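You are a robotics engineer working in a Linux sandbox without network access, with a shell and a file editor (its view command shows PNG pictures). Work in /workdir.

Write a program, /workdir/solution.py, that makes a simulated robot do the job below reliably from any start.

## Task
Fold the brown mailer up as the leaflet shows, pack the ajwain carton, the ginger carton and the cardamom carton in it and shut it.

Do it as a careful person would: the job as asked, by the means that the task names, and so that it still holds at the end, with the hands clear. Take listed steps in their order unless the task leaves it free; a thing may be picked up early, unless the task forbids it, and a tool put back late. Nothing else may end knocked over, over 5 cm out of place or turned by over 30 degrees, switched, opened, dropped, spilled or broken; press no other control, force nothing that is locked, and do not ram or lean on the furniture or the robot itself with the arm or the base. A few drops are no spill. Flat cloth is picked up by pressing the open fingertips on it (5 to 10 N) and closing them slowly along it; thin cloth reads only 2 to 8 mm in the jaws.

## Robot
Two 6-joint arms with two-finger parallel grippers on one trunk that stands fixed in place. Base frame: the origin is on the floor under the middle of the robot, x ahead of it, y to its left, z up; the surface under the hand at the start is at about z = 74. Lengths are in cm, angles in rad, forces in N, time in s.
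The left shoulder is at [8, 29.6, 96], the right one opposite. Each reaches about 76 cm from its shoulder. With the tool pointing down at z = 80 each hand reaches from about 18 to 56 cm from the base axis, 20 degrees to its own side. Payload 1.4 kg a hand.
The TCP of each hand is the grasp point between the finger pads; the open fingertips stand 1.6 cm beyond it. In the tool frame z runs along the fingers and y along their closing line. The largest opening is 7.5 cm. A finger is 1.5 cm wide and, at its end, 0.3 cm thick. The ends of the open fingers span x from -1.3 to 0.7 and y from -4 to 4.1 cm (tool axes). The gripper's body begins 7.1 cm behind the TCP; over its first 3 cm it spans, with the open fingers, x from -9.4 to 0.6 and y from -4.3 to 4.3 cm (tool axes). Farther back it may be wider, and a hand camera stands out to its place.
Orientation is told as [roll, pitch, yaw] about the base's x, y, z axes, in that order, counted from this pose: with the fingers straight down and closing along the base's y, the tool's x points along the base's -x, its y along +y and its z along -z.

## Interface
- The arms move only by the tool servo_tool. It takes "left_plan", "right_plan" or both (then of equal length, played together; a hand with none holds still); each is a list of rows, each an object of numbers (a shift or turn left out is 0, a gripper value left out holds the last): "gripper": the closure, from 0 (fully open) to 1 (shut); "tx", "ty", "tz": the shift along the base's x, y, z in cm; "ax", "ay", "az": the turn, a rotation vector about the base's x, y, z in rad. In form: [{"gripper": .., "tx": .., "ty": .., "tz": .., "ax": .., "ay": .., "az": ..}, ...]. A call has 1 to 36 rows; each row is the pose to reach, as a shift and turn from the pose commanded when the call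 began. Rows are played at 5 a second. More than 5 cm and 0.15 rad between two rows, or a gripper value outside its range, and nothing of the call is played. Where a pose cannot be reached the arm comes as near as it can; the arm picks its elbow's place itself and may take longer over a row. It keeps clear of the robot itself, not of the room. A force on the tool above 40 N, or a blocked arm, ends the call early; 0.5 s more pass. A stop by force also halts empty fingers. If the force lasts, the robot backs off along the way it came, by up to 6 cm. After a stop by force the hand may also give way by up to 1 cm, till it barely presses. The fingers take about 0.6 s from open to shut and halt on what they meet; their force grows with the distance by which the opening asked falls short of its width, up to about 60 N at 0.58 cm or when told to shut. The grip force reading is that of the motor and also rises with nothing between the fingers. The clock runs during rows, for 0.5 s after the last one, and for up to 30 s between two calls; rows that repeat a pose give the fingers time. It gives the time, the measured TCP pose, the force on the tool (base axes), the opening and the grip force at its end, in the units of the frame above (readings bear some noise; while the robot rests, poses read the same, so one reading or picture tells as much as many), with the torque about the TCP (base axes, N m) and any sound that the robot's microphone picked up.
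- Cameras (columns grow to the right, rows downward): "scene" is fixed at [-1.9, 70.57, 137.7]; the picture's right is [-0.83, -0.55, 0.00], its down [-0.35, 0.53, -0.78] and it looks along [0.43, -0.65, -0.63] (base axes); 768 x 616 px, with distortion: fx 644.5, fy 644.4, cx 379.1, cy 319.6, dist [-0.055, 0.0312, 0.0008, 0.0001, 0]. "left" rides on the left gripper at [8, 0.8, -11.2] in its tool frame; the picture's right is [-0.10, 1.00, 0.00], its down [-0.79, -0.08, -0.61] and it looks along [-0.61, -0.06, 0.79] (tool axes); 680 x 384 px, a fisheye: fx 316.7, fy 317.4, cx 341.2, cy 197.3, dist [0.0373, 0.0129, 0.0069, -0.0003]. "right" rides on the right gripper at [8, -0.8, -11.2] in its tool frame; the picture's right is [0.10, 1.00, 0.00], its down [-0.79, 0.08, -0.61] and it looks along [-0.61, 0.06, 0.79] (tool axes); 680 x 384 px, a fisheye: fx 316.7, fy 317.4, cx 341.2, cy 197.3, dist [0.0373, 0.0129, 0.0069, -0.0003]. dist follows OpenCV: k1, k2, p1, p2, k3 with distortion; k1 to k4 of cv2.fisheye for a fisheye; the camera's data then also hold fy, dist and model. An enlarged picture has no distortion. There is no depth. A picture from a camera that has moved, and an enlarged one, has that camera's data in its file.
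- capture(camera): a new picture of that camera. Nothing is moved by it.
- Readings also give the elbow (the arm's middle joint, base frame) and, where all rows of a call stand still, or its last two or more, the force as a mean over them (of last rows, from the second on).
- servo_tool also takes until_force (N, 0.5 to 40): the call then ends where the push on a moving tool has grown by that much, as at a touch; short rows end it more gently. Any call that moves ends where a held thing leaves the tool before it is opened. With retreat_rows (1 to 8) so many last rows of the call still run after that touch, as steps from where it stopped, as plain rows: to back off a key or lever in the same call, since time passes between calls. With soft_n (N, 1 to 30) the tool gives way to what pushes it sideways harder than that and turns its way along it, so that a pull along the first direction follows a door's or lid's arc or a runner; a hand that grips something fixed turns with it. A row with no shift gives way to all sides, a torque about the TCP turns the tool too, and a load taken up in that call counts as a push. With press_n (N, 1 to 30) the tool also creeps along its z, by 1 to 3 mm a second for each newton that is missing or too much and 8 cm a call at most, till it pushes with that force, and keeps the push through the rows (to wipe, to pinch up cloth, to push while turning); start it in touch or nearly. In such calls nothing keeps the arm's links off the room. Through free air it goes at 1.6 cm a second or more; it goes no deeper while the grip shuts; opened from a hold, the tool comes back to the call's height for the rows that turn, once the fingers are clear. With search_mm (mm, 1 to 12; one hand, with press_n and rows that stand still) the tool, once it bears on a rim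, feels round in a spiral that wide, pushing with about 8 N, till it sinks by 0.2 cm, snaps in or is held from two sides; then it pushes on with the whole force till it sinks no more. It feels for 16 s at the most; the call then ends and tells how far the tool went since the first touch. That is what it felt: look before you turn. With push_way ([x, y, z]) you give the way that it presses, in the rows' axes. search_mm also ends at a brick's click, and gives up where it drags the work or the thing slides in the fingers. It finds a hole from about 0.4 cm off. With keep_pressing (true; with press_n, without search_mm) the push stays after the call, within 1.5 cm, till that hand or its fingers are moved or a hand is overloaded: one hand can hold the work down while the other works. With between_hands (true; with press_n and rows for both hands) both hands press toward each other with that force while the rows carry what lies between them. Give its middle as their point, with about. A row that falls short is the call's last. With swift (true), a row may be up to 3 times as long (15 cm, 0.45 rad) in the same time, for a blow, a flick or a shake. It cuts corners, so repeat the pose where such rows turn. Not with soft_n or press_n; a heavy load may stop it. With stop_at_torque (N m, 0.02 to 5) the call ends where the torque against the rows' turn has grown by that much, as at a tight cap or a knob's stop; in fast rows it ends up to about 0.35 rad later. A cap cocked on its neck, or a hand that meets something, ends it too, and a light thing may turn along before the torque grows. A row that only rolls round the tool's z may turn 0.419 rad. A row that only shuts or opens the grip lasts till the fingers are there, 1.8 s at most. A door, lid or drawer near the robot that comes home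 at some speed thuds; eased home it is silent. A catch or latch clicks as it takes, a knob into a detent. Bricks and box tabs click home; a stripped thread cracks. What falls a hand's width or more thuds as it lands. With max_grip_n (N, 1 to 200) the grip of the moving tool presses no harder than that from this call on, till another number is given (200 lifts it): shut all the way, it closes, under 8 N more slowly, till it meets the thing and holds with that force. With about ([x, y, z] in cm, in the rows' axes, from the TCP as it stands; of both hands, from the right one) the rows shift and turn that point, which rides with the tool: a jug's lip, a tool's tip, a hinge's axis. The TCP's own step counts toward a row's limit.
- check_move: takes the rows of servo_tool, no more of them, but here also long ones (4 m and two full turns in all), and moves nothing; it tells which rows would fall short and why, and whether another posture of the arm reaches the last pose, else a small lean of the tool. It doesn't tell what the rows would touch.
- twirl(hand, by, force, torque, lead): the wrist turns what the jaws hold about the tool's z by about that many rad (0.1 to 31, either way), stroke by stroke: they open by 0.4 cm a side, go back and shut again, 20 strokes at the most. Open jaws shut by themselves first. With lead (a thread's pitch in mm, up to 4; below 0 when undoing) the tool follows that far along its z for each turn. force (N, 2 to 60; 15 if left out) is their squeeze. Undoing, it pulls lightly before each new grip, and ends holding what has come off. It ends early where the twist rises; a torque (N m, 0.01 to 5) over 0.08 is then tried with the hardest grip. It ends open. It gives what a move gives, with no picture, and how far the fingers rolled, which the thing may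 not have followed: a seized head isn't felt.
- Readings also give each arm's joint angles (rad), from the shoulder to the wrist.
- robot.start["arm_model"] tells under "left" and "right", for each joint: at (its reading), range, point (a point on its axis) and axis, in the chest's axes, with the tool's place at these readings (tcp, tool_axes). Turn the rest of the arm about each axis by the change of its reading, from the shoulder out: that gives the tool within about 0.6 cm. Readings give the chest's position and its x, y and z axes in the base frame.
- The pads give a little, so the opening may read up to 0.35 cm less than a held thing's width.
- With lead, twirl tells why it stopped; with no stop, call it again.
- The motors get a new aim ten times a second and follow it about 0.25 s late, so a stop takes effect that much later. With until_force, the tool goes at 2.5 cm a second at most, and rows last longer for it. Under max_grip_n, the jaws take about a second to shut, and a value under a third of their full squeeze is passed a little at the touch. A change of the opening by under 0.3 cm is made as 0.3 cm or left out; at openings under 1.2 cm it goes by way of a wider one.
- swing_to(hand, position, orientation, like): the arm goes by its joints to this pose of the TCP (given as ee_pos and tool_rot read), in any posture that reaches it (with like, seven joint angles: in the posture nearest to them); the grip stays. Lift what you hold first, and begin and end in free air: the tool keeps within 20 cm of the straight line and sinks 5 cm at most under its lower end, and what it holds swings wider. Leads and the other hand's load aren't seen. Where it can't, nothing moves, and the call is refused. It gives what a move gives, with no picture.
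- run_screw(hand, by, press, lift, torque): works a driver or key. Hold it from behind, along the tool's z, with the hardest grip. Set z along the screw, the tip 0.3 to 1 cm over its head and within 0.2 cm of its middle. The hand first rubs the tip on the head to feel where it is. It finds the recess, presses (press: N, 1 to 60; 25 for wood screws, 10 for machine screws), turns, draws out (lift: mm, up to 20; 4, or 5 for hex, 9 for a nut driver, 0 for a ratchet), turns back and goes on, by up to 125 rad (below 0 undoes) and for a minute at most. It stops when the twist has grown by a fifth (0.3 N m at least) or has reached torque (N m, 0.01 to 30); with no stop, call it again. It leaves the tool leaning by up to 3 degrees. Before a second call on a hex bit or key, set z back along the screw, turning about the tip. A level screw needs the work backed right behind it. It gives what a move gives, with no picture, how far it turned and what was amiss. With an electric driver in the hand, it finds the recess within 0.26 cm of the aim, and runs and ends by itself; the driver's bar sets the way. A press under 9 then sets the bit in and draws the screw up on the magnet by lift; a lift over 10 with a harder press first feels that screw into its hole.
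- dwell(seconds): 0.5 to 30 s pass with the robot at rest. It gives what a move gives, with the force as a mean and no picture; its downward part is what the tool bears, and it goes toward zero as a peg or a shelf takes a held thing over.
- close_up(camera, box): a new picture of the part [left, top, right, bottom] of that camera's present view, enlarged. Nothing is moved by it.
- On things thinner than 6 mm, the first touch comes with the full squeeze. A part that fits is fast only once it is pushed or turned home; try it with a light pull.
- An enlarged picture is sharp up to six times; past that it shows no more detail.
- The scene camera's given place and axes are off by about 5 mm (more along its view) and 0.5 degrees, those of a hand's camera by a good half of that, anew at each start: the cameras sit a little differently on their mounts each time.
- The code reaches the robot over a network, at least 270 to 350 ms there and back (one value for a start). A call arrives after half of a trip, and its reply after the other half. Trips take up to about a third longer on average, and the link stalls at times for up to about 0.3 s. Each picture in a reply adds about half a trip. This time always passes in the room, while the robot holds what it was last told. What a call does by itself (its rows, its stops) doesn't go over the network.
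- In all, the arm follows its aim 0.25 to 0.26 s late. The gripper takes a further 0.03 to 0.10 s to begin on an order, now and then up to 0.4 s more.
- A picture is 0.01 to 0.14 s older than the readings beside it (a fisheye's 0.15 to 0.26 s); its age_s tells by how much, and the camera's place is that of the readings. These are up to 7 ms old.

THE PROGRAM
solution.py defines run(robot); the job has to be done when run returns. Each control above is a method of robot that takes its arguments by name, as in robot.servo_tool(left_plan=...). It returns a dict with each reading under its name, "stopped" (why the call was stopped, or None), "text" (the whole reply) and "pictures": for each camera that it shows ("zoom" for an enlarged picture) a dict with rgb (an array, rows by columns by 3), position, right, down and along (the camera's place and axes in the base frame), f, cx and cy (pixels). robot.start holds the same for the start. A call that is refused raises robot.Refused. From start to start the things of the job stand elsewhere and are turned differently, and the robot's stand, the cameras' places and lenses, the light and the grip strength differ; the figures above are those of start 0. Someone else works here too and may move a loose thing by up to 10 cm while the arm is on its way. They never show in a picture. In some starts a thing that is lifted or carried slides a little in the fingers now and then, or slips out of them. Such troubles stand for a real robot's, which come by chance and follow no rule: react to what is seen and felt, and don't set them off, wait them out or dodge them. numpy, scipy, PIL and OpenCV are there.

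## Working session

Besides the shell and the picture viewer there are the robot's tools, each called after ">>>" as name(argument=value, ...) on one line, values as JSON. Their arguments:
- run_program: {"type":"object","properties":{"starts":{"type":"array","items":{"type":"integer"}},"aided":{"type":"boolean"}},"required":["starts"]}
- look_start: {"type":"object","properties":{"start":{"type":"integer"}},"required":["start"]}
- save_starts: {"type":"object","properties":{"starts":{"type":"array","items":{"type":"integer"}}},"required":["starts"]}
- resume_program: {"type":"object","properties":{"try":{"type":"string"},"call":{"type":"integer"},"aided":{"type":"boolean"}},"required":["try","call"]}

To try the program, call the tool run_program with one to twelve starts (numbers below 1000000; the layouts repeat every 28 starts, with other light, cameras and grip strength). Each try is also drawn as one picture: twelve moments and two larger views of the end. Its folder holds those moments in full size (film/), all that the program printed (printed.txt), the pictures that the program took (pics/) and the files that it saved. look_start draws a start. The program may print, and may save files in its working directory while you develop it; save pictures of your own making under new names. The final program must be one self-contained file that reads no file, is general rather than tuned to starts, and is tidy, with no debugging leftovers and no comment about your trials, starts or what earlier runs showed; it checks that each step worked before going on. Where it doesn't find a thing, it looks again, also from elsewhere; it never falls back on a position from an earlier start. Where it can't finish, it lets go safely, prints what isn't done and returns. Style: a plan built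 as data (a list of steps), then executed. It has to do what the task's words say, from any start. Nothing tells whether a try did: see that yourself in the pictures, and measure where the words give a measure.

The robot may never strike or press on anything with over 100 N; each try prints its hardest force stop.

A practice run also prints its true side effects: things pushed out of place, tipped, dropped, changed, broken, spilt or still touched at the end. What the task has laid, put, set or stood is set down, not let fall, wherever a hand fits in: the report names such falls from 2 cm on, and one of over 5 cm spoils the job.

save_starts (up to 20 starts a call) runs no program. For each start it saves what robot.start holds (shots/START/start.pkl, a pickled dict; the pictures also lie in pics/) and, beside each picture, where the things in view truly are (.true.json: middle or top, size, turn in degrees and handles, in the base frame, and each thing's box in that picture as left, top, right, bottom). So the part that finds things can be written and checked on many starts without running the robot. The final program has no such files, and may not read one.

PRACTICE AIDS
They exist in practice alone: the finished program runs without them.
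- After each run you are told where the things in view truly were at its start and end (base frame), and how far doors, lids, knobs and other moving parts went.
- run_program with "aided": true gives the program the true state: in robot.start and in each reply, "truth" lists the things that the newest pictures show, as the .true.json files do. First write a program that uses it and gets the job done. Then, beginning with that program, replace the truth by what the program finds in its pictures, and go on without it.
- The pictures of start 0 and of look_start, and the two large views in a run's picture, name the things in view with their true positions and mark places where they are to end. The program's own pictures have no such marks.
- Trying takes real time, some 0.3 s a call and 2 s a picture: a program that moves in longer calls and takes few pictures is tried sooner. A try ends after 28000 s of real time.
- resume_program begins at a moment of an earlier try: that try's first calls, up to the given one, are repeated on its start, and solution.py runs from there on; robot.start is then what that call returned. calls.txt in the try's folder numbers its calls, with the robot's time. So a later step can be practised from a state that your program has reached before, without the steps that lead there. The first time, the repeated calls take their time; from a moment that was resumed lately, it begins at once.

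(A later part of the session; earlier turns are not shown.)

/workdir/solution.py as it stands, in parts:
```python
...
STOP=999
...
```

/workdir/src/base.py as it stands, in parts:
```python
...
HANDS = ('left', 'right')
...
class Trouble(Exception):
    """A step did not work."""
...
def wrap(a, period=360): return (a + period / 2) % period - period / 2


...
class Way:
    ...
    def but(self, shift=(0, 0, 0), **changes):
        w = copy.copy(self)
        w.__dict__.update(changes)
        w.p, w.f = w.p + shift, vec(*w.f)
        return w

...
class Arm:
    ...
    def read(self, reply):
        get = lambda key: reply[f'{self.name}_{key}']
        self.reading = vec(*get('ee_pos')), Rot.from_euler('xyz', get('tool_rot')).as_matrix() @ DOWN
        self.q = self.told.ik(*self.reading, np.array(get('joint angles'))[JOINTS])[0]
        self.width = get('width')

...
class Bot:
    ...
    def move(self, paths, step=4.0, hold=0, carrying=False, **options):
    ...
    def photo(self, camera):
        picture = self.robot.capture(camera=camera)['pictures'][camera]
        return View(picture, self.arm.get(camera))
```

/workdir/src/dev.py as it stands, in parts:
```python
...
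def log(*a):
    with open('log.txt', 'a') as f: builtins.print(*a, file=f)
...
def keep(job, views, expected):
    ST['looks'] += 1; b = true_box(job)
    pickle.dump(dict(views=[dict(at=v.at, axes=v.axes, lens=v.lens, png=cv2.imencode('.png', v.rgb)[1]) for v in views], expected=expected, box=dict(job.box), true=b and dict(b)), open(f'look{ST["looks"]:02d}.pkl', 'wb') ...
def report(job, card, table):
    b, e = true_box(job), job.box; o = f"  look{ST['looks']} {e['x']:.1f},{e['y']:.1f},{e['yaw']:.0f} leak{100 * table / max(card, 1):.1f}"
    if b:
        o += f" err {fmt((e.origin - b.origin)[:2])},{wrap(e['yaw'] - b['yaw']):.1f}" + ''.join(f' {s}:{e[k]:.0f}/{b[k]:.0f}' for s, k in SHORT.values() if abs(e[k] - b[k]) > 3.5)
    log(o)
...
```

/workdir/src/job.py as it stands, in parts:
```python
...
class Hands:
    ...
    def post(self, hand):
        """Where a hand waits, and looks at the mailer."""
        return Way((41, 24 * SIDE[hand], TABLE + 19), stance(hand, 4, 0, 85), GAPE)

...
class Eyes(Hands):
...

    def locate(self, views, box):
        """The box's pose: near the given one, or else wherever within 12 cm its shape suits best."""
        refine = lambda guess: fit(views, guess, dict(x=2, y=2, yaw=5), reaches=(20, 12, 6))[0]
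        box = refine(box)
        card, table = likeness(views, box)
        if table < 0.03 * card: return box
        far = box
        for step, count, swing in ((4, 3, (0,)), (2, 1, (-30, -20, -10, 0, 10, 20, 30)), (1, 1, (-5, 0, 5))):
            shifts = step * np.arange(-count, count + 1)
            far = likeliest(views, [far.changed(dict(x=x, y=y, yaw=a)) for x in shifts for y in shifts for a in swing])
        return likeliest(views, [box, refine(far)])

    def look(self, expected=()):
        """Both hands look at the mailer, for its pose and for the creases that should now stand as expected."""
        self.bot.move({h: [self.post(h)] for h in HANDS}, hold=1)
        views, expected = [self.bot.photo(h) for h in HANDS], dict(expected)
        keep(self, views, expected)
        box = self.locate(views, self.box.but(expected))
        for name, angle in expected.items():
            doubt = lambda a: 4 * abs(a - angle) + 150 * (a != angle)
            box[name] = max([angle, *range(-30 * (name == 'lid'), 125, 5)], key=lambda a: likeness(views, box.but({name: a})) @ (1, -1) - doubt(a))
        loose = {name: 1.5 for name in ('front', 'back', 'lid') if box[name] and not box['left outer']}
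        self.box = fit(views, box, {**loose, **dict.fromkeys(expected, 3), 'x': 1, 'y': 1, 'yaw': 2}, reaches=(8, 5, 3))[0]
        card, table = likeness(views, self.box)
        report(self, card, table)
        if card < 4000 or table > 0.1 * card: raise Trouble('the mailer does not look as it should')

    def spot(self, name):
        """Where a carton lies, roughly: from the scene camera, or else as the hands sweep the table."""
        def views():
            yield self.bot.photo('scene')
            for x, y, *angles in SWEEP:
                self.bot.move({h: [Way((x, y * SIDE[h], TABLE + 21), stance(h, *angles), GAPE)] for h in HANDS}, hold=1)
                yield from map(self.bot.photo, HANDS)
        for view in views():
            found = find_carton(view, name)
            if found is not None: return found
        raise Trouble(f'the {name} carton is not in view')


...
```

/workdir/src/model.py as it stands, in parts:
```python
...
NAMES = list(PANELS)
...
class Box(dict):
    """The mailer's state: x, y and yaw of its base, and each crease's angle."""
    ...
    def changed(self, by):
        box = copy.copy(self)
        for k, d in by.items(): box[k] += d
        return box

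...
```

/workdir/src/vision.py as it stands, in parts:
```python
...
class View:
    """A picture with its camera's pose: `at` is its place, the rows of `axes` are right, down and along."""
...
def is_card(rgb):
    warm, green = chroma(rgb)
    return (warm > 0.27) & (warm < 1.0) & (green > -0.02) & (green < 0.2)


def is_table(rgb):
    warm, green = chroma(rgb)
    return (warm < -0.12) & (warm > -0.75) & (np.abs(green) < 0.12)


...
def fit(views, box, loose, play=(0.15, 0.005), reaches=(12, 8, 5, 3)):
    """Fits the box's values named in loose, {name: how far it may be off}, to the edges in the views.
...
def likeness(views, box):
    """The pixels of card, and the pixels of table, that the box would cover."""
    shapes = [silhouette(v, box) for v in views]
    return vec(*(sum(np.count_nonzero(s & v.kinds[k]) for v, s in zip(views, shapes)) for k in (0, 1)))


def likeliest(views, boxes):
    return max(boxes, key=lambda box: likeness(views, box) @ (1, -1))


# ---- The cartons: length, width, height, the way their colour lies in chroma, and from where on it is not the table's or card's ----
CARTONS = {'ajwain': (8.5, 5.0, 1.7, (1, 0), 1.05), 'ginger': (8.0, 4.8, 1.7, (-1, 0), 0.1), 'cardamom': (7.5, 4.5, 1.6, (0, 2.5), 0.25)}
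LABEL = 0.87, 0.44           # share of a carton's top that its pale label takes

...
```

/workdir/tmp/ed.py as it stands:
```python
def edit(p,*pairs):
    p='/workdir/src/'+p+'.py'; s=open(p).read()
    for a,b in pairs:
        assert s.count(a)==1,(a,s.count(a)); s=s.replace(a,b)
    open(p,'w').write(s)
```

```bash
cd /workdir && cat > lg.sh <<'E'
#!/bin/bash
# lg.sh nruns [fromstep] [width]: logs of the last runs, from a step on
cd /workdir; for d in $(ls -d runs/* | sort -V | tail -${1:-1}); do echo "== $d"; cat $d/log.txt $d/printed.txt 2>/dev/null | awk -v s=${2:-0} '/^\[[0-9]+\]/{n=substr($1,2)+0} n>=s || /TROUBLE|FAIL|STOP/' | cut -c1-${3:-200}; done; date
E
chmod +x lg.sh; ./lg.sh 3 7
```

```text
== runs/088_start5
[7] raise the back wall call 166 t=276
  under Tk=16 |r 2.0,29.0,0.6 e0,-0.5,0.3 P-1,-2,-1
  short 8.8 M-0.1,-0.4 y-0 B=142 Lid=-13 lbe=-13 rbe=-13 |r 1.9,1.1,4.1 e-0.1,0.6,0.7 P-2,-10,-14
  short 6.6 B=144 Lid=-16 lbe=-20 rbe=-20
  short 4.4 B=147 Lid=-20 lbe=-28 rbe=-28 |r 1.9,0.7,3.8 e-0.1,0.3,0.4 P-1,-11,-19
  held B=159 Lid=-36 lbe=-70 lw=-4 rbe=-70 |r 1.9,0.6,3.7 e-0.1,0.2,0.3 P-1,-12,-20
  look6 40.5,7.2,-157 leak0.9 err 0.0,-0.1,0.3 lbe:0/-39 rbe:0/-39
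  end M0,-0.1 y-0 B=93 Lid=-17 Tk=12 lbe=-39 lw=-1 rbe=-39
[8] raise the front wall call 186 t=339
  under M0,0.1 y-0 B=81 lbe=-38 rbe=-38 |l 3.1,-11.7,0.3 e0.1,0.2,0 P-0,1,-0 |r -3.1,2.4,0.8 e-0.1,-0.1,0.4 P0,0,-22
  short 1.0 F=144 lfe=-18 rfe=-18 |l 3.0,-1.1,3.8 e0,-0.3,-0.1 P0,9,-11
  short 0.4 lfe=-21 rfe=-21
  held F=146 lfe=-27 rfe=-27
  look7 40.9,7.1,-157 leak2.9 err 0.3,0.0,-0.0 B:94/81 lfe:0/-13 lbe:0/-38 rfe:0/-13 rbe:0/-38
  end M0.3,-0.1 y0 F=87 lfe=-13 rfe=-13
[9] turn the box to face the robot call 202 t=394
  squeezed 0.25 F=90 |r 3.9,-5.7,4.9 e-0.1,0.0,-0.1 P0,-0,0
  look8 40.3,-0.5,-90 leak1.3 err 0.1,-0.1,-0.2 B:99/81 lfe:0/-13 lbe:0/-38 rfe:0/-13 rbe:0/-38
  end M-0.1,-0.1 y0 F=87
[10] fold in the left front ear call 213 t=419
  over F=80 lfe=154 |l -6.0,-3.7,1.8 e0.0,-0.6,-0.3 P2,-0,-1 |r 5.4,-0.8,0.6 e0.1,-0.1,0.2 P0,-0,-23
  look9 40.2,-0.4,-90 leak1.1 err 0.1,-0.1,-0.4 B:100/81 lbe:0/-38 rfe:0/-13 rbe:0/-38
  end lfe=90
[11] fold in the left back ear call 227 t=462
  over |l -5.9,3.6,2.7 e0.2,0.9,0.6 P1,0,-1
  look10 40.3,-0.4,-91 leak1.2 err 0.1,-0.1,-0.4 B:100/81 lbe:88/-38 rfe:0/-13 rbe:0/-38
  end
[12] fold in the right front ear call 241 t=505
  over rfe=156 |l -5.2,-0.8,0.4 e0.1,-0.1,0.0 P-0,-0,-22 |r 6.2,-4.0,1.6 e0.2,-0.5,-0.5 P-2,-1,-1
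  look11 40.3,-0.3,-90 leak0.8 err 0.1,0.1,-0.2 B:100/81 lbe:88/-38 rbe:0/-38
  end M0.1,-0.1 y0 rfe=91
[13] fold in the right back ear call 255 t=547
  over rw=-2 |r 6.0,3.6,2.7 e0,0.9,0.6 P-2,1,-1
  look12 40.3,-0.2,-90 leak0.8 err 0.1,0.1,-0.1 B:100/81 lbe:88/-38 rbe:88/-38
  end
[14] set the walls upright call 269 t=590
  nudged M0.2,0 y-1 B=90 lbe=-140 |l -8.5,7.1,3.8 e-0.5,0.9,-0.2 P0,-6,-0 |r 5.4,-0.8,0.6 e0.1,-0.1,0.2 P-0,0,-24
  nudged F=92 Lid=-19 lbe=-74 |l -8.0,-6.2,4.1 e0,0.0,0.1 P1,4,-1
  look13 40.4,-0.5,-91 leak0.4 err 0.1,-0.1,-0.1 B:78/89 lbe:88/-74 rbe:88/-38
  end M-0.1,-0.1 y0 F=88
[15] roll and lock the left side call 284 t=628
  squeezed 0.25 M-0.1,0.1 y-1 F=90 B=89 |l -27.6,-2.8,0.9 e-0.1,0.0,-0.1 P-0,0,1 |r 4.1,-5.7,4.9 e0.1,0,-0.1 P-0,-0,0
  under M0.2,0 y-1 F=88 lo=3 lt=2 li=1 |l -24.2,-2.6,0.4 e-0.2,0.2,0.0 P1,-0,-1 |r 3.9,-5.6,11.0 e-0.1,0.1,-0.1 P0,-0,1
  up M0.3,0.2 y-2 lo=90 lt=11 li=10 |l -7.9,2.9,13.7 e-0.1,0.1,0.1 P2,1,-1 |r 5.4,-0.8,0.6 e0.1,-0.1,0.2 P-0,0,-23
  rolled B=88 lt=99 li=59 |l -7.0,4.0,3.8 e0.5,1.2,1.3 P1,1,-4
  o89.1 t90.2 i73.2 F87.7 B87.6 lo=89 lt=90 li=73 |l -8.8,-1.9,9.0 e0.6,0.4,0.3 P-2,-2,2
  o89.0 t84.0 i80.2 F87.7 B87.6 lt=84 li=80
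  o89.2 t74.8 i95.0 F86.3 B87.5 M0.4,0.2 y-2 F=86 lt=75 li=95
  o89.6 t71.5 i102.9 F86.3 B87.5 lt=72 li=103
  pressed 16 o89.9 t69.4 i109.3 F86.1 B87.5 lt=69 li=109 |l -9.1,-2.3,7.6 e0.3,0.0,-0.1 P-1,-1,-15
  pressed 20 o90.0 t68.3 i111.7 F86.0 B87.5 M0.5,0.2 y-2 lo=90 lt=68 li=112
  pressed 20 o89.8 t69.7 i107.3 F86.0 B87.5 lt=70 li=107
  pressed 26 o90.0 t68.3 i111.7 F86.0 B87.4 lt=68 li=112 |l -9.1,-2.5,7.5 e0.3,-0.2,-0.2 P-2,-1,-25
  pressed 26 o89.7 t69.8 i107.5 F86.0 B87.4 lt=70 li=108
  pressed 26 o90.0 t68.2 i111.9 F86.0 B87.4 lt=68 li=112
  pressed 26 o89.7 t69.9 i107.5 F86.0 B87.4 lt=70 li=108
TROUBLE the tabs of the left side did not click
  fail rw=-1 |r 15.3,-4.5,14.3 e0.0,0.2,-0.1 P0,-1,1
  look14 40.5,-1.1,-92 leak0.4 err -0.1,0,0.8 B:78/87 lbe:88/-74 lo:120/90 lt:11/70 li:1/108 rbe:88/-38
  squeezed 0.25 M0,0 y-1 F=90 B=86 |l -27.5,-2.8,0.9 e0,0.0,-0.1 P-0,0,0 |r 4.1,-5.8,4.8 e0.1,-0.1,-0.2 P-0,0,0
  under M-0.3,0.1 y-1 F=88 Lid=-18 rbe=-36 |l -24.1,-2.7,0.4 e-0.1,0.1,0.0 P0,-0,-0 |r 4.0,-5.6,10.9 e0.0,0.1,-0.2 P-0,0,0
  up |l -7.6,2.7,13.5 e0.2,-0.1,-0.1 P-0,-0,0 |r 5.2,-0.8,0.6 e-0.1,-0.1,0.2 P0,0,-23
  rolled M-0.2,0.2 y-1 lo=89 lt=73 li=91 |l -7.7,3.1,2.7 e-0.2,0.3,0.2 P0,-0,-1
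  o89.9 t69.3 i109.5 F87.0 B86.4 F=87 lo=90 lt=69 li=110 |l -9.5,-2.4,8.5 e-0.1,-0.1,-0.2 P0,-0,1
  pressed 16 o89.9 t69.4 i109.4 F87.0 B86.4 |l -9.5,-2.9,7.6 e-0.1,-0.6,-0.1 P0,2,-18
  pressed 20 o90.3 t70.3 i109.8 F86.9 B86.4 lt=70
  pressed 20 o89.9 t69.5 i109.2 F86.8 B86.4
  pressed 26 o90.3 t69.4 i110.7 F86.8 B86.4 M-0.1,0.2 y-1 li=111 |l -9.7,-3.0,7.1 e-0.3,-0.7,-0.6 P-1,-0,-25
  pressed 26 o89.8 t69.6 i109.0 F86.8 B86.4 li=109 |l -9.5,-2.9,7.5 e-0.1,-0.6,-0.2 P-0,1,-27
  pressed 26 o90.3 t69.8 i110.3 F86.8 B86.4 li=110
  pressed 26 o89.8 t69.6 i109.1 F86.7 B86.4 li=109
TROUBLE the tabs of the left side did not click
  fail |r 15.3,-4.6,14.4 e0.0,0.1,0 P0,-0,1
  look15 40.6,-0.9,-93 leak0.4 err -0.1,0.0,0.5 B:78/86 lbe:88/-74 lo:120/90 lt:11/69 li:1/109 rbe:88/-36
  squeezed 0.68 M0.0,0.2 y-0 |l -27.6,-2.9,0.8 e-0.1,-0.1,-0.2 P0,1,0 |r 4.1,-5.8,4.8 e0.1,-0.1,-0.2 P0,-0,1
  under M-0.3,0.1 y-0 F=88 |l -24.1,-2.6,0.4 e-0.1,0.2,0 P0,-1,-0 |r 4.0,-5.7,10.9 e0.0,0.0,-0.2 P0,-0,1
  up |l -7.4,2.7,13.7 e0.4,-0.1,0.1 P0,0,0 |r 5.2,-0.9,0.6 e-0.1,-0.2,0.2 P0,0,-23
  rolled lo=89 lt=76 li=88 |l -7.9,3.2,2.8 e-0.3,0.4,0.3 P1,-0,-1
  o90.4 t68.9 i107.1 F86.7 B85.9 M-0.2,0.1 y-0 F=87 lo=90 lt=69 li=107 |l -9.5,-2.4,8.6 e-0.1,-0.1,-0.1 P-0,-0,1
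  pressed 16 o89.8 t69.7 i108.5 F86.7 B85.9 li=108 |l -9.3,-2.4,7.6 e0.1,-0.1,-0.1 P-1,-1,-15
  pressed 20 o90.3 t68.3 i111.8 F86.5 B85.9 li=112
  pressed 20 o89.8 t69.6 i109.0 F86.4 B85.9 li=109
  pressed 26 o90.3 t69.5 i110.6 F86.4 B85.9 li=111 |l -9.6,-2.6,7.3 e-0.2,-0.3,-0.4 P-1,-1,-24
  pressed 26 o89.8 t69.5 i109.1 F86.4 B85.9 li=109 |l -9.4,-2.4,7.6 e0.0,-0.1,-0.1 P-0,0,-27
  pressed 26 o90.2 t69.1 i111.0 F86.4 B85.9 li=111
  pressed 26 o89.8 t69.6 i109.2 F86.4 B85.9 li=109
TROUBLE the tabs of the left side did not click
  fail |r 15.3,-4.6,14.2 e0,0.1,-0.2 P0,-1,1
== runs/088_start21
[7] raise the back wall call 149 t=234
  under Tk=13 |l -2.1,29.1,0.6 e-0.1,-0.4,0.3 P1,-2,-1
  short 5.2 M0.1,-0.6 y0 B=142 Lid=-11 Tk=15 lbe=-13 rbe=-13 |l -2.3,1.0,3.6 e-0.3,0.6,0.3 P2,-9,-13 |r 2.1,-1.1,0.6 e0.1,-0.3,0.2 P-0,3,-25
  short 4.4 B=143 Lid=-12 lbe=-18 rbe=-18
  short 2.9 B=145 Lid=-14 lbe=-22 rbe=-22
  held B=148 Lid=-18 lbe=-31 rbe=-31
  look5 41.5,-7.8,-21 leak0.3 err 0,0.0,-0.0 lbe:0/-15 rbe:0/-15
  end M0.0,0.0 y0 B=86 Lid=-6 Tk=11 lbe=-15 rbe=-15
[8] raise the front wall call 169 t=296
  under F=12 B=76 |l 3.2,2.6,0.7 e0.2,0.0,0.3 P-0,-0,-23 |r -2.8,-11.6,0.5 e0.2,0.3,0.2 P-0,1,-0
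  short 1.8 F=143 lfe=-16 rfe=-16 |r -2.8,-1.1,3.9 e0.2,-0.3,0.0 P0,10,-10
  short 0.3 F=145 lfe=-22 rfe=-22 |r -2.9,-1.0,3.8 e0.1,-0.2,-0.1 P-0,8,-11
  held F=146 lfe=-27 rfe=-27
  look6 41.7,-7.9,-21 leak2.4 err 0.2,-0.1,0.0 B:86/75 lfe:0/-13 lbe:0/-15 rfe:0/-13 rbe:0/-15
  end M-0.2,0.0 y-0 F=87 lfe=-13 rfe=-13
[9] turn the box to face the robot call 185 t=350
  squeezed 0.26 M-0.2,0.1 y-0 tilt2 F=88 |l -3.9,-5.6,5.1 e0.1,0.1,0.1 P0,-0,-1
  look7 39.8,0.0,-90 leak1.4 err 0.0,0,0.2 B:87/75 lfe:0/-13 lbe:0/-15 rfe:0/-13 rbe:0/-15
  end M0,0 y-0
[10] fold in the left front ear call 196 t=374
  over F=78 lfe=150 |l -6.1,-3.7,1.8 e0,-0.5,-0.3 P2,-1,-1 |r 5.2,-0.9,0.5 e-0.1,-0.2,0.1 P0,-0,-23
  look8 39.7,-0.2,-90 leak1.5 err -0.1,-0.2,0.0 B:88/75 lbe:0/-15 rfe:0/-13 rbe:0/-15
  end M-0.2,0.1 y-0 lfe=88
[11] fold in the left back ear call 210 t=416
  over M-0.2,0 y-0 B=72 lbe=147 |l -6.0,3.6,2.4 e0.1,0.5,0.3 P0,0,-0 |r 5.1,-0.8,0.6 e-0.2,-0.1,0.2 P0,0,-23
  look9 39.8,-0.2,-90 leak1.1 err 0.1,-0.2,-0.0 B:89/72 rfe:0/-13 rbe:0/-15
  end M-0.2,-0.1 y0 lbe=86
[12] fold in the right front ear call 224 t=459
  over F=80 rfe=156 |l -5.4,-0.7,0.5 e-0.1,0.0,0.1 P0,-0,-23 |r 6.2,-4.1,1.8 e0.1,-0.6,-0.3 P-1,-1,-1
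  look10 39.8,-0.0,-90 leak0.7 err 0.1,-0.1,0.2 B:90/72 rbe:0/-15
  end M-0.1,-0.1 y-0 rfe=91
[13] fold in the right back ear call 238 t=501
  over B=73 rbe=149 |l -5.5,-0.7,0.5 e-0.2,0,0.1 P0,-0,-23 |r 6.0,3.6,2.4 e0,0.6,0.3 P-1,1,-0
  look11 39.8,-0.0,-90 leak0.2 err 0.1,-0.1,0.2 B:90/73
  end rbe=87
[14] set the walls upright call 252 t=543
  nudged B=88 |l -8.1,6.5,3.6 e-0.1,0.3,-0.4 P-0,-4,0 |r 5.1,-0.9,0.6 e-0.2,-0.2,0.2 P0,0,-23
  nudged F=92 B=87 Lid=-7 |l -7.9,-6.2,4.1 e0.1,0,0.1 P-1,2,-0
  look12 39.7,-0.2,-90 leak0.4 err -0.1,-0.3,-0.0
  end M-0.3,0.1 y0 F=88
[15] roll and lock the left side call 267 t=581
  squeezed 0.26 M-0.3,-0.1 y0 F=90 |l -27.5,-2.9,1.0 e0,-0.1,0.0 P0,0,-0 |r 4.1,-5.9,4.7 e0.1,-0.2,-0.3 P0,-0,1
  under M-0.3,-0.1 y0 tilt2 F=88 B=82 lo=3 lt=1 |l -24.1,-2.7,0.4 e-0.1,0.1,0 P1,-1,-1 |r 4.0,-5.7,11.0 e0.0,0.0,-0.1 P-0,0,0
  up M-0.1,0.1 y-2 lbe=90 lo=90 lt=11 li=10 |l -7.9,2.8,13.6 e-0.1,0.0,0 P3,1,-1 |r 5.1,-0.8,0.6 e-0.2,-0.1,0.2 P0,0,-23
  rolled lfe=90 lt=81 li=80 |l -7.3,3.8,3.5 e0.2,1.0,0.9 P1,0,-2
  o89.9 t69.2 i109.6 F87.0 B83.3 B=83 lt=69 li=110 |l -9.4,-2.2,8.6 e0.0,0.1,-0.1 P-0,-1,1
  pressed 16 o89.9 t69.3 i109.5 F87.0 B83.3 |l -9.4,-2.7,7.6 e0,-0.4,-0.1 P-0,1,-17
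  pressed 20 o90.0 t70.1 i110.0 F86.8 B83.2 F=87 |l -9.6,-2.6,7.5 e-0.2,-0.3,-0.2 P-0,0,-20
  pressed 20 o90.2 t69.0 i109.7 F86.8 B83.2 |l -9.3,-2.5,7.6 e0.1,-0.2,-0.1 P-0,1,-21
STOP stopped in row 3 (right hand): the force on the tool passed its limit at 40 N (the readings are from after the stop); the commanded pose is now the me
TROUBLE a move ended early: stopped in row 3 (right hand): the force on the tool passed its limit at 40 N (the readings are from after the stop); the commanded pose is now the measured one
  fail M0.0,0.3 y-1 li=112 |l -9.4,2.5,2.1 e0,0,0 P-0,-0,0 |r 5.2,-0.9,0.2 e-0.1,-0.2,-0.2 P0,-0,-22
  look13 39.8,-0.3,-90 leak1.4 err -0.1,-0.2,0.5 B:87/83 lt:-0/45 li:-0/66
  squeezed 0.24 M-0.2,-0.3 y-1 F=89 lfe=87 lbe=86 lo=51 lt=45 li=66 |l -28.0,-3.3,0.4 e-0.5,-0.5,-0.6 P3,3,-1 |r 4.3,-6.0,4.3 e0.3,-0.3,-0.7 P1,-2,6
STOP stopped in row 3 (left hand): the force on the tool passed its limit at 40 N (the readings are from after the stop); the commanded pose is now the mea
TROUBLE a move ended early: stopped in row 3 (left hand): the force on the tool passed its limit at 40 N (the readings are from after the stop); the commanded pose is now the measured one
  fail M0.0,-0.7 y0 tilt8 F=81 B=82 |l -26.0,-2.6,0.9 e0.0,0.0,0.0 P0,0,0 |r 4.4,-6.3,6.1 e0.0,0.0,0.0 P0,0,0
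  look14 39.5,-0.3,-90 leak0.7 err 0.4,0.1,-0.3 F:88/81 B:87/81 lo:121/51 lt:1/45 li:1/66
  squeezed 0.26 M0.2,-0.2 y0 F=90 B=79 |l -27.9,-3.0,0.4 e-0.4,-0.2,-0.6 P1,0,2 |r 4.2,-5.8,4.7 e0.2,-0.1,-0.3 P-0,0,1
  under M0,0 y0 F=88 Lid=-6 |l -24.3,-2.4,0.4 e-0.3,0.4,0.0 P0,-0,1 |r 4.0,-5.7,11.0 e0,0.0,-0.1 P-0,0,-0
  up |l -7.8,2.5,12.9 e0,-0.3,-0.7 P-1,-1,3 |r 5.1,-0.9,0.5 e-0.2,-0.2,0.1 P0,0,-23
  rolled B=84 lfe=97 lbe=97 lo=22 lt=68 li=105 |l -7.3,3.1,2.4 e0.2,0.3,-0.1 P1,1,-3
  o16.3 t66.7 i106.3 F86.7 B83.6 lfe=91 lbe=91 lo=16 li=106 |l -9.4,-2.6,7.9 e0,-0.3,-0.8 P-0,-1,2
  pressed 16 o11.2 t71.2 i111.5 F91.9 B87.2 F=92 B=87 lfe=86 lbe=86 lo=11 lt=71 li=112 |l -9.6,-2.3,6.7 e-0.2,0.0,-1.0 P0,-3,-13
  pressed 20 o23.6 t71.3 i110.7 F92.1 B86.4 M-0.1,0 y0 lfe=91 lbe=89 lo=24 |l -9.5,-2.3,6.7 e-0.1,0.0,-1.0 P-1,-3,-15
  pressed 20 o18.9 t71.6 i111.1 F92.3 B86.4 lfe=87 lbe=87 lo=19 |l -9.3,-2.2,6.7 e0.1,0.1,-1.0 P-2,-4,-14
  pressed 26 o25.8 t71.7 i110.6 F92.4 B86.5 lfe=90 lbe=89 lo=26 li=111 |l -9.6,-2.4,6.6 e-0.2,-0.1,-1.1 P-1,-4,-22
  pressed 26 o25.8 t72.0 i110.6 F92.4 B86.5 lfe=88 |l -9.2,-2.3,6.7 e0.2,0,-1.0 P-2,-4,-21
  pressed 26 o25.8 t72.0 i110.4 F92.4 B86.5 lfe=90 |l -9.6,-2.3,6.7 e-0.2,0,-1.0 P-1,-4,-21
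  pressed 26 o25.5 t72.0 i110.7 F92.4 B86.5 lfe=88 |l -9.3,-2.3,6.7 e0.1,0,-1.0 P-2,-4,-21
TROUBLE the tabs of the left side did not click
  fail F=88 B=82 lbe=87 |r 15.3,-4.5,14.5 e0.0,0.2,0.1 P-0,0,-1
== runs/088_start24
[7] raise the back wall call 114 t=208
  under |l -1.9,29.2,0.5 e0.1,-0.3,0.2 P0,-2,-1
  short 6.8 M0.3,-0.4 y-0 B=142 Lid=-12 Tk=16 lbe=-13 rbe=-13 |l -2.1,1.1,3.8 e-0.1,0.6,0.5 P3,-10,-14
  short 5.3 B=144 Lid=-14 lbe=-20 rbe=-20
  short 4.6 B=146 Lid=-15 lbe=-24 rbe=-24 |l -2.1,0.8,3.7 e-0.1,0.3,0.4 P2,-12,-19
  held M0.3,-0.4 y1 B=156 Lid=-29 lbe=-62 rbe=-62 rw=-2
  look6 40.8,-7.0,-20 leak0.6 err -0.4,0.2,-0.8 Lid:-18/-12 lbe:0/-33 rbe:0/-33
  end M0.4,-0.1 y1 B=91 Lid=-12 Tk=12 lbe=-33 rbe=-33 rw=-1
[8] raise the front wall call 134 t=270
  under M0.4,0 y1 F=14 B=79 lbe=-30 rbe=-30 |l 3.0,2.3,0.8 e0.0,-0.3,0.4 P-0,0,-22 |r -3.1,-11.9,0.2 e-0.1,0.0,-0.1 P-0,2,-1
  short -0.1 F=143 lfe=-17 rfe=-17 |r -2.8,-1.0,3.8 e0.2,-0.2,-0.1 P0,9,-10
  held F=145 lfe=-24 rfe=-24
  look7 41.1,-7.0,-20 leak2.3 err -0.1,0.1,-0.5 B:94/79 Lid:-18/-13 lfe:0/-11 lbe:0/-30 rfe:0/-11 rbe:0/-30
  end M0.1,-0.1 y1 F=86 lfe=-11 rfe=-11
[9] turn the box to face the robot call 149 t=324
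  squeezed 0.24 M0.0,0.2 y-0 F=89 |l -4.0,-5.7,4.8 e0,0,-0.2 P-0,0,0
  look8 40.1,0.1,-90 leak1.9 err -0.1,0.1,-0.1 B:98/80 Lid:-18/-13 lfe:0/-11 lbe:0/-30 rfe:0/-11 rbe:0/-30
  end M0.1,0.1 y0 F=86 B=80
[10] fold in the left front ear call 160 t=348
  over F=78 lfe=151 |l -6.0,-3.6,1.9 e0.0,-0.5,-0.2 P1,-1,-1 |r 5.3,-0.8,0.5 e0,-0.1,0.1 P-0,0,-23
  look9 40.1,-0.0,-90 leak1.3 err -0.1,-0.1,-0.3 B:99/80 Lid:-18/-13 lbe:0/-30 rfe:0/-11 rbe:0/-30
  end M-0.1,0.1 y0 lfe=88
[11] fold in the left back ear call 174 t=391
  over lbe=-33 |l -5.7,3.7,2.7 e0.3,1.0,0.6 P-0,0,0 |r 5.2,-0.9,0.5 e-0.1,-0.2,0.1 P0,0,-23
  look10 40.2,-0.1,-90 leak1.3 err 0,-0.1,-0.4 B:99/80 Lid:-18/-13 lbe:88/-33 rfe:0/-11 rbe:0/-30
  end M-0.1,0.0 y0
[12] fold in the right front ear call 188 t=434
  over rfe=155 |l -5.3,-0.8,0.6 e0.0,-0.1,0.2 P0,0,-24 |r 6.0,-4.1,1.7 e0,-0.6,-0.4 P-1,-1,-0
  look11 40.2,0.1,-90 leak1.3 err 0,0.1,-0.1 B:99/80 Lid:-18/-13 lbe:88/-33 rbe:0/-30
  end M0.1,0.0 y0 rfe=90
[13] fold in the right back ear call 202 t=476
  over rbe=-33 rw=-3 |l -5.2,-0.8,0.6 e0.1,-0.1,0.2 P-0,0,-24 |r 5.8,3.6,2.7 e-0.3,0.9,0.6 P-0,1,-0
  look12 40.2,0.1,-90 leak1.4 err 0,0.1,-0.1 B:99/80 Lid:-18/-13 lbe:88/-33 rbe:88/-33
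  end rw=-1
[14] set the walls upright call 216 t=519
  nudged M0.2,0.2 y-2 B=89 lbe=-132 |l -8.8,7.2,3.6 e-0.8,1.0,-0.4 P1,-6,-0 |r 5.4,-0.8,0.5 e0.1,-0.1,0.1 P-0,0,-24
  nudged M0.2,0.3 y-2 F=92 Lid=-14 lbe=-69 |l -8.1,-5.5,4.2 e-0.1,0.7,0.2 P1,3,-0
  look13 40.5,-0.2,-92 leak0.6 err 0,-0.1,0.0 B:73/89 Lid:-18/-14 lbe:88/-69 rbe:88/-33
  end M-0.1,0.0 y-0 F=87
[15] roll and lock the left side call 231 t=557
  squeezed 0.24 M0,-0.1 y-0 F=90 B=88 |l -27.5,-3.1,0.9 e0.0,-0.3,-0.1 P-0,-0,1 |r 4.3,-5.9,4.7 e0.3,-0.2,-0.3 P-0,0,0
  under M-0.3,0.2 y-0 tilt1 F=87 lo=3 lt=1 li=1 |l -24.1,-2.8,0.3 e-0.1,0.0,-0.1 P1,0,-0 |r 4.0,-5.5,11.3 e0.0,0.2,0.2 P-0,0,-2
  up M-0.2,0.4 y-1 B=87 lfe=90 lo=90 lt=12 li=11 |l -7.8,2.9,13.8 e-0.1,0.1,0.2 P2,1,-1 |r 5.2,-0.7,0.5 e-0.1,0,0.1 P0,-0,-22
  rolled M-0.1,0.4 y-1 B=86 lbe=-71 lt=99 li=62 |l -7.4,3.8,4.0 e0.1,1.0,1.5 P2,4,-9
  o88.9 t83.3 i79.5 F87.0 B85.3 lbe=-69 lo=89 lt=83 li=80 |l -8.9,-1.9,9.0 e0.5,0.4,0.3 P-2,-2,2
  o89.0 t80.5 i85.7 F86.9 B84.8 B=85 lt=80 li=86 |l -8.9,-2.0,9.0 e0.5,0.3,0.3 P-1,-1,1
  o89.9 t69.3 i109.5 F86.3 B84.5 lo=90 lt=69 li=110 |l -9.4,-2.3,8.6 e0.0,0,-0.1 P-0,-0,1
  pressed 16 o89.9 t69.4 i109.4 F86.3 B84.5 |l -9.2,-2.5,7.7 e0.2,-0.2,0.0 P-1,1,-16
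  pressed 20 o90.0 t69.6 i110.5 F86.2 B84.5 li=110
  pressed 20 o89.8 t69.5 i109.2 F86.1 B84.5 F=86 li=109
  pressed 26 o90.3 t68.1 i112.0 F86.1 B84.4 lt=68 li=112 |l -9.4,-2.8,7.2 e0.0,-0.5,-0.5 P-1,-0,-25
  pressed 26 o89.8 t69.6 i109.1 F86.1 B84.4 lt=70 li=109 |l -9.2,-2.7,7.6 e0.2,-0.4,-0.1 P-1,0,-26
  pressed 26 o90.3 t67.9 i112.1 F86.1 B84.4 lt=68 li=112 rbe=-32
  pressed 26 o89.8 t69.6 i109.0 F86.1 B84.4 lt=70 li=109
TROUBLE the tabs of the left side did not click
  fail |r 15.1,-4.3,14.6 e-0.2,0.4,0.2 P-0,1,-3
  look14 40.7,-0.1,-93 leak0.4 err -0.2,0,-0.3 B:73/84 Lid:-18/-13 lbe:88/-69 lo:120/90 lt:14/69 li:-1/109 rbe:88/-32
  squeezed 0.28 M0.0,0.2 y0 F=90 B=84 |l -27.6,-3.0,0.8 e-0.1,-0.2,-0.2 P0,0,0 |r 4.1,-5.8,4.8 e0.1,-0.1,-0.2 P0,-0,1
  under M-0.1,0.3 y0 F=88 B=85 |l -24.2,-2.7,0.3 e-0.2,0.1,-0.1 P1,-0,-0 |r 4.0,-5.7,11.0 e0,0.0,-0.1 P-0,0,0
  up |l -7.5,2.7,13.5 e0.2,-0.1,0 P-0,-0,1 |r 5.2,-0.8,0.5 e-0.1,-0.1,0.1 P0,0,-23
  rolled lo=89 lt=74 li=89 |l -7.3,3.1,2.9 e0.2,0.3,0.4 P0,1,-1
  o89.7 t70.1 i105.6 F86.3 B84.4 F=86 lt=70 li=106 |l -9.3,-2.3,8.6 e0.1,0.0,-0.1 P-1,-0,2
  pressed 16 o89.7 t70.3 i105.6 F86.3 B84.4 |l -9.0,-2.4,7.7 e0.4,-0.1,0.0 P-1,-0,-15
  pressed 20 o90.3 t69.1 i111.0 F86.3 B84.4 lo=90 lt=69 li=111 |l -9.3,-2.5,7.6 e0.1,-0.2,-0.1 P-1,-1,-19
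  pressed 20 o89.8 t69.5 i109.2 F86.3 B84.4 li=109 |l -9.1,-2.3,7.8 e0.3,0,0.1 P-1,0,-20
  pressed 26 o90.2 t68.0 i112.0 F86.2 B84.3 M0.0,0.3 y0 lt=68 li=112 |l -9.2,-2.7,7.3 e0.2,-0.4,-0.4 P-1,-0,-25
  pressed 26 o89.8 t69.6 i109.1 F86.2 B84.3 lt=70 li=109
  pressed 26 o90.1 t68.0 i112.0 F86.2 B84.3 lt=68 li=112
  pressed 26 o89.8 t69.9 i108.0 F86.2 B84.3 lt=70 li=108
TROUBLE the tabs of the left side did not click
  fail |r 15.0,-4.6,14.2 e-0.3,0.1,-0.2 P0,-0,0
  look15 40.8,-0.1,-93 leak0.5 err -0.2,0.0,-0.6 B:73/84 Lid:-18/-13 lbe:88/-69 lo:120/90 lt:14/70 li:-1/108 rbe:88/-32
  squeezed 0.28 M0.1,0.5 y-0 F=89 B=84 |l -27.6,-3.0,0.7 e-0.1,-0.2,-0.3 P1,0,0 |r 4.0,-5.6,4.8 e0.0,0.1,-0.2 P0,-0,1
  under M-0.2,0.6 y-0 F=87 Lid=-13 |l -24.2,-2.6,0.4 e-0.2,0.2,0 P1,-0,-0 |r 3.8,-5.6,10.9 e-0.2,0.1,-0.2 P0,-0,1
  up |l -7.8,2.6,13.6 e0,-0.2,0 P3,2,-2 |r 5.2,-1.0,0.5 e-0.1,-0.3,0.1 P0,0,-23
  rolled lo=89 lt=75 li=89 |l -7.5,3.2,2.8 e0.1,0.4,0.3 P0,-0,-0
STOP stopped in row 1 (right hand): the force on the tool passed its limit at 40 N (the readings are from after the stop); the commanded pose is now the me
TROUBLE a move ended early: stopped in row 1 (right hand): the force on the tool passed its limit at 40 N (the readings are from after the stop); the commanded pose is now the measured one
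  fail M-0.2,0.7 y-0 F=86 lo=90 lt=69 li=112 |l -9.4,3.0,3.2 e0.0,0.0,0.0 P0,0,0
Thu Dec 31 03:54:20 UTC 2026
```

```bash
cd /workdir && for f in $(grep -l -i "click" runs/*/log.txt | sort -V | head -30); do n=$(grep -c "TEXT.*click" $f); [ $n -gt 0 ] && echo "== $f $n"; done | tail -12; f=$(grep -l "TEXT.*click" runs/*/log.txt | sort -V | tail -2); for g in $f; do echo $g; grep -B5 -A2 "TEXT.*click" $g | cut -c1-150 | head -24; done; grep -n "def lock_side" -A22 tmp/job_old.py | cut -c1-150
```

```text
== runs/071_start23/log.txt 1
== runs/073_start23/log.txt 1
== runs/074_start23/log.txt 1
== runs/075_start23/log.txt 1
runs/074_start23/log.txt
  pressed 1.3 w2.05 42.5 o89.2 t87.7 i78.5 F89.7 B88.1 ro=89 rt=88 ri=78 |r 8.9,-2.2,7.7 e-0.6,0.1,0.1 P3,-4,-25 w2.05
  pressed 0.55 w1.98 49.3 o89.2 t85.9 i81.0 F89.7 B88.1 rt=86 ri=81 |r 8.9,-2.1,7.7 e-0.6,0.2,0.1 P3,-4,-25 w1.98
  pressed 1.3 w1.91 46.8 o89.2 t84.3 i83.3 F89.7 B88.2 rt=84 ri=83
  pressed 0.5 w1.88 43.8 o89.2 t82.9 i85.3 F89.7 B88.2 rt=83 ri=85
  pressed 1.3 w1.82 29.7 o89.2 t81.6 i87.1 F89.7 B88.2 rt=82 ri=87 |r 8.9,-2.1,7.7 e-0.6,0.2,0.1 P3,-4,-26 w1.82
   TEXT heard: click, click
   TEXT stops so far: 1, the hardest at 47 N
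STOP stopped in row 7 (right hand): the force on the tool passed its limit at 47 N (the readings are from after the stop); the commanded pose is now t
runs/075_start23/log.txt
  pressed 0 w2.34 0.8 o89.1 t85.2 i80.8 F89.7 B88.2 rt=85 ri=81
  pressed 0 w0.86 51.7 o89.9 t71.3 i108.9 F87.3 B86.8 M-0.5,-0.1 y1 F=87 B=87 rt=71 ri=109
  pressed 0 w1.35 0.0 o89.7 t77.9 i101.4 F87.6 B87.3 rt=78 ri=101
  pressed 0 w0.86 50.8 o89.7 t78.7 i101.6 F87.6 B87.4 M-0.4,-0.1 y0
  pressed 0 w1.39 0.1 o89.7 t79.0 i100.3 F87.6 B87.4 rt=79 ri=100
   TEXT heard: click, click
  pressed 15 w0.86 50.9 o89.7 t81.7 i98.7 F88.5 B88.5 F=88 B=88 rt=82 ri=99 |r 9.1,-2.5,7.6 e-0.3,-0.2,-0.1 P2,-2,-14 w0.86
  pressed 15 w1.35 0.0 o89.6 t90.0 i89.8 F89.2 B89.1 rt=90 ri=90
405:    def lock_side(self, hand):
406-        """The jaws squeeze the inner wall home, and the root of a finger presses its tabs into their slots."""
407-        S, arm, clicks = self.side(hand), self.arm[hand], self.bot.clicks
408-        R = S.tool((0, tand(40), -1), (0, -1, 0))
409-        foot = lambda gap, f=0: S.way((9.4, -2.3, 7.7 if f else 8.7), R, gap, (0, 0, -f), (0.5, 0, -5.9))
410-        self.go(hand, foot(2.6))
411-        for _ in range(8):
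412-            self.go(hand, foot(0), hold=7)
413-            home = arm.width < 1.1
414-            self.go(hand, foot(arm.width + 0.5), hold=3)
415-            trace(self, ang(self, hand))
416-            if home: break
417-        for gap, f in ((1.35, 16), (0, 20), (1.35, 20), (0, 26), (1.35, 26), (0, 26), (1.35, 26)):
418-            if self.bot.clicks > clicks: break
419-            self.go(hand, foot(gap, f), hold=6)
420-            trace(self, f'pressed {f} ' + ang(self, hand))
421-        self.go(hand, foot(1.4, 12), hold=3)
422-        self.go(hand, foot(1.4), foot(4), hold=2)
423-        self.go(hand, foot(4).but(S.d(0, -3, 8)))
424-
425-    def fold_wing(self, hand):
426-        """One finger takes the wing round, the other gets behind the lid, and the jaws crease it."""
427-        S, F = self.side(hand), crease(self.box, f'{hand} wing', UP)
```

```bash
cd /workdir && for g in $(grep -l -E "o[0-9.]+ t[0-9.]+ i[0-9.]+" runs/0[5-7]*/log.txt | sort -V); do echo $g $(grep -o -m1 -E "(roll|side).{0,25}" $g | head -1); grep -E "o[0-9.]+ t[0-9.]+ i[0-9.]+|click" $g | sed -E 's/ [lr]?[A-Za-z]+=-?[0-9]+//g; s/\|([lr]) [^ ]* [^ ]* (P[^ ]*).*/\1 \2/' | cut -c1-95 | awk '!s[$0]++' | tail -5; done | tail -70
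```

```text
runs/070_start23/log.txt
  90 10 o90.3 t65.6 i26.3
  105 11 o90.3 t67.0 i24.7
  115 13 o90.1 t69.3 i22.3
  115 17 o89.9 t71.3 i20.2 l P-4,1,-20
  o81.1 t50.6 i17.8 l P0,0,0
runs/071_start23/log.txt roll_side ['left'] call 139 t
  pressed 28 0.95 0 w0.86 44.7 o90.1 t71.6 i108.5 F88.7 B86.2 M0.2,0.4 y0
   TEXT heard: click, click
  pressed 28 1.3 0 w1.25 0.2 o90.0 t90.0 i90.4 F88.7 B88.1 M0.2,0.5 y0 l P-2,-3,-23
  pressed 28 0.8 0 w0.92 11.3 o90.3 t90.3 i90.1 F88.7 B88.1
  pressed 28 1.3 0 w1.32 0.0 o89.6 t90.3 i89.8 F88.7 B88.1
runs/072_start23/log.txt roll_side ['left'] call 131 t
  pressed 1.3 w1.25 0.0 o89.8 t65.1 i111.3 F84.4 B81.5
  pressed 0.9 w0.92 8.7 o90.0 t70.4 i109.7 F84.4 B82.1 M0,0.2 y0 l P-2,-3,-24
  pressed 1.3 w1.29 0.0 o89.8 t69.5 i109.3 F84.4 B82.2
  pressed 0 w0.82 51.2 o90.2 t69.9 i110.2 F84.4 B82.3
  pressed 1.3 w1.35 0.3 o89.9 t69.5 i109.3 F84.4 B82.3
runs/073_start23/log.txt side ['left'] call 145 t=377
  pressed 0.9 w1.02 11.1 o90.0 t69.2 i109.6 F88.7 B86.2
  pressed 1.3 w1.29 0.0 o89.8 t69.4 i109.3 F88.7 B86.2 l P-2,-3,-25
  pressed 0.6 w0.86 33.4 o90.0 t74.6 i105.6 F87.6 B86.2 l P-1,-2,-27
   TEXT heard: click, click
  pressed 1.3 w1.25 0.1 o89.6 t89.4 i90.9 F87.7 B86.7
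runs/074_start23/log.txt side ['right'] call 157 t=402
  pressed 0.55 w1.98 49.3 o89.2 t85.9 i81.0 F89.7 B88.1 r P3,-4,-25
  pressed 1.3 w1.91 46.8 o89.2 t84.3 i83.3 F89.7 B88.2
  pressed 0.5 w1.88 43.8 o89.2 t82.9 i85.3 F89.7 B88.2
  pressed 1.3 w1.82 29.7 o89.2 t81.6 i87.1 F89.7 B88.2 r P3,-4,-26
   TEXT heard: click, click
runs/075_start23/log.txt side ['right'] call 176 t=445
  pressed 0 w0.86 50.8 o89.7 t78.7 i101.6 F87.6 B87.4 M-0.4,-0.1 y0
  pressed 0 w1.39 0.1 o89.7 t79.0 i100.3 F87.6 B87.4
   TEXT heard: click, click
  pressed 15 w0.86 50.9 o89.7 t81.7 i98.7 F88.5 B88.5 r P2,-2,-14
  pressed 15 w1.35 0.0 o89.6 t90.0 i89.8 F89.2 B89.1
```

```bash
cd /workdir && python3 - <<'E'
import sys; sys.path.insert(0,'tmp')
from ed import edit
s=open('src/job.py').read()
a=s.index('    def locate(self'); b=s.index('    def spot(self')
s=s[:a]+'''    def look(self, expected=()):
        """Both hands look at the mailer, for its pose and its creases; some should now stand as expected."""
        self.bot.move({h: [self.post(h)] for h in HANDS}, hold=1)
        views, expected = [self.bot.photo(h) for h in HANDS], dict(expected)
        keep(self, views, expected)
        self.box = assess(views, self.box.but(expected), list(expected))
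        card, table = likeness(views, self.box)
        report(self, card, table)
        if card < 4000 or table > 0.1 * card: raise Trouble('the mailer does not look as it should')

'''+s[b:]
open('src/job.py','w').write(s)
edit('vision',('''

# ---- The cartons''','''

def locate(views, box):
    """The box's pose: near the given one, or else wherever within 12 cm its shape suits best."""
    refine = lambda guess: fit(views, guess, dict(x=2, y=2, yaw=5), reaches=(20, 12, 6))[0]
    box = refine(box)
    card, table = likeness(views, box)
    if table < 0.03 * card: return box
    far = box
    for step, count, swing in ((4, 3, (0,)), (2, 1, (-30, -20, -10, 0, 10, 20, 30)), (1, 1, (-5, 0, 5))):
        shifts = step * np.arange(-count, count + 1)
        far = likeliest(views, [far.changed(dict(x=x, y=y, yaw=a)) for x in shifts for y in shifts for a in swing])
    return likeliest(views, [box, refine(far)])


def assess(views, box, changed):
    """The box as the views show it. The creases named may stand anyhow; those bent before may have given a little."""
    locked = [hand for hand in HANDS if box[f'{hand} top'] > 85]
    free = [name for name in NAMES[1:] if box[name] and name not in changed and not name.endswith(('top', 'inner'))
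            and not (locked and name in ('front', 'back')) and not (name.split()[0] in locked and 'wing' not in name)]
    box, guess = locate(views, box), box
    for sweep in (True, False):
        for name in sorted(changed + free, key=NAMES.index):
            least = -75 if name.endswith(('ear', 'lid', 'wing')) else 0
            angles = [*range(least, 125, 5)] if sweep and name in changed else [*box[name] + np.arange(-16, 17, 4) / (2 - sweep)]
            doubt = lambda a: 4 * abs(a - guess[name]) + 100 * (a != box[name])
            box[name] = max([box[name], *angles], key=lambda a: likeness(views, box.but({name: a})) @ (1, -1) - doubt(a))
        box = fit(views, box, {**dict.fromkeys(changed + free, 3), 'x': 1, 'y': 1, 'yaw': 2}, reaches=(8, 5, 3))[0]
    return box


# ---- The cartons'''))
E
cat > tmp/lk.py <<'E'
"""lk.py runpattern...: chain the saved looks through assess"""
import sys,glob,pickle,time,os
exec(''.join(open(f'/workdir/src/{f}.py').read() for f in('base','model','vision')))
SH={'front':'F','back':'B','lid':'L','tuck':'Tk'}
for n in NAMES[5:]: SH[n]=''.join(w[0] for w in n.split())
def load(f):
    d=pickle.load(open(f,'rb')); vs=[]
    for v in d['views']:
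        x=View.__new__(View); x.at,x.axes,x.lens=v['at'],v['axes'],v['lens']; x.rgb=cv2.imdecode(v['png'],1); x.kinds=is_card(x.rgb),is_table(x.rgb); vs.append(x)
    return d,vs
if __name__=='__main__':
  for r in sum([sorted(glob.glob(f'/workdir/runs/{p}*')) for p in sys.argv[1:]],[]):
    prev=None
    for f in sorted(glob.glob(r+'/look*.pkl')):
        d,vs=load(f); box=Box(); box.update(prev or d['box']); box.update({k:d['box'][k] for k in('x','y','yaw')}); ex=dict(d['expected']); t=d['true']
        if os.environ.get('OLD'):
            if 'back' in ex and 'lid' in ex: ex.update({'left back ear':-25,'right back ear':-25,'lid':-10})
            if list(ex)==['front'] and ex['front']>50: ex.update({'left front ear':-20,'right front ear':-20,'back':80})
        t0=time.time(); e=prev=assess(vs,box.but(ex),list(ex)); c,tb=likeness(vs,e)
        print(r[-7:],f[-6:-4],f"{time.time()-t0:.1f}s leak{100*tb/c:.1f} err {e['x']-t['x']:.1f},{e['y']-t['y']:.1f},{wrap(e['yaw']-t['yaw']):.1f}",*[f'{s}:{e[k]:.0f}/{t[k]:.0f}' for k,s in SH.items() if abs(e[k]-t[k])>3.5])
E
OLD=1 python3 tmp/lk.py 088_start5 088_start21 2>&1 | cut -c1-150
```

```text
_start5 01 0.5s leak0.2 err 0.1,0.1,0.0
_start5 02 0.5s leak0.5 err 0.1,0.0,0.7
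_start5 03 0.4s leak0.6 err 0.1,-0.1,0.6
_start5 04 0.5s leak0.4 err 0.1,-0.1,0.4
_start5 05 0.5s leak0.3 err 0.1,-0.1,0.4
_start5 06 0.8s leak0.1 err -0.0,-0.1,0.3 lbe:-29/-39
_start5 07 0.8s leak0.1 err 0.3,-0.0,0.3 L:-13/-17 lbe:-33/-38
_start5 08 0.7s leak0.1 err 0.1,-0.1,-0.2 L:-12/-18
_start5 09 0.8s leak0.2 err 0.1,-0.1,-0.4 L:-12/-18
_start5 10 0.7s leak0.2 err 0.1,-0.0,-0.4 L:-11/-17
_start5 11 0.7s leak0.3 err 0.0,0.1,-0.2 L:-10/-17
_start5 12 0.7s leak0.2 err 0.1,0.1,-0.1 L:-10/-17 lfe:94/90
_start5 13 0.8s leak0.3 err 0.0,-0.0,-0.1 lbe:-58/-74
_start5 14 1.2s leak0.2 err 0.0,0.0,0.6 lfe:84/90 lbe:-65/-74 lo:120/90 lt:11/70 li:1/108
_start5 15 0.9s leak0.3 err -0.0,0.0,0.4 L:-22/-18 lfe:79/90 lo:120/90 lt:11/69 li:1/109
start21 01 0.4s leak0.3 err 0.2,-0.1,-0.2
start21 02 0.5s leak0.4 err 0.2,-0.1,-0.5
start21 03 0.5s leak0.3 err 0.2,-0.0,-0.4
start21 04 0.5s leak0.2 err 0.2,0.0,-0.3
start21 05 0.7s leak0.3 err -0.1,0.1,-0.1 rbe:-21/-15
start21 06 0.8s leak0.2 err 0.2,0.1,-0.1 rbe:-19/-15
start21 07 0.7s leak0.2 err -0.0,-0.1,0.2
start21 08 0.8s leak0.2 err -0.0,-0.2,-0.0
start21 09 0.7s leak0.2 err 0.1,-0.2,-0.1 lfe:93/88
start21 10 0.8s leak0.2 err 0.1,-0.1,0.2 lfe:94/87
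start21 11 0.7s leak0.2 err 0.1,-0.1,0.2 lfe:94/87
start21 12 0.8s leak0.4 err -0.1,-0.3,-0.0 lfe:94/87
start21 13 1.2s leak1.2 err -0.0,-0.1,0.5 lfe:94/88 lbe:76/86 lt:1/45 li:-2/66
start21 14 0.9s leak0.4 err 0.0,-0.0,0.2 lfe:93/87 lbe:74/86 lo:119/51 lt:6/45 li:1/66
```

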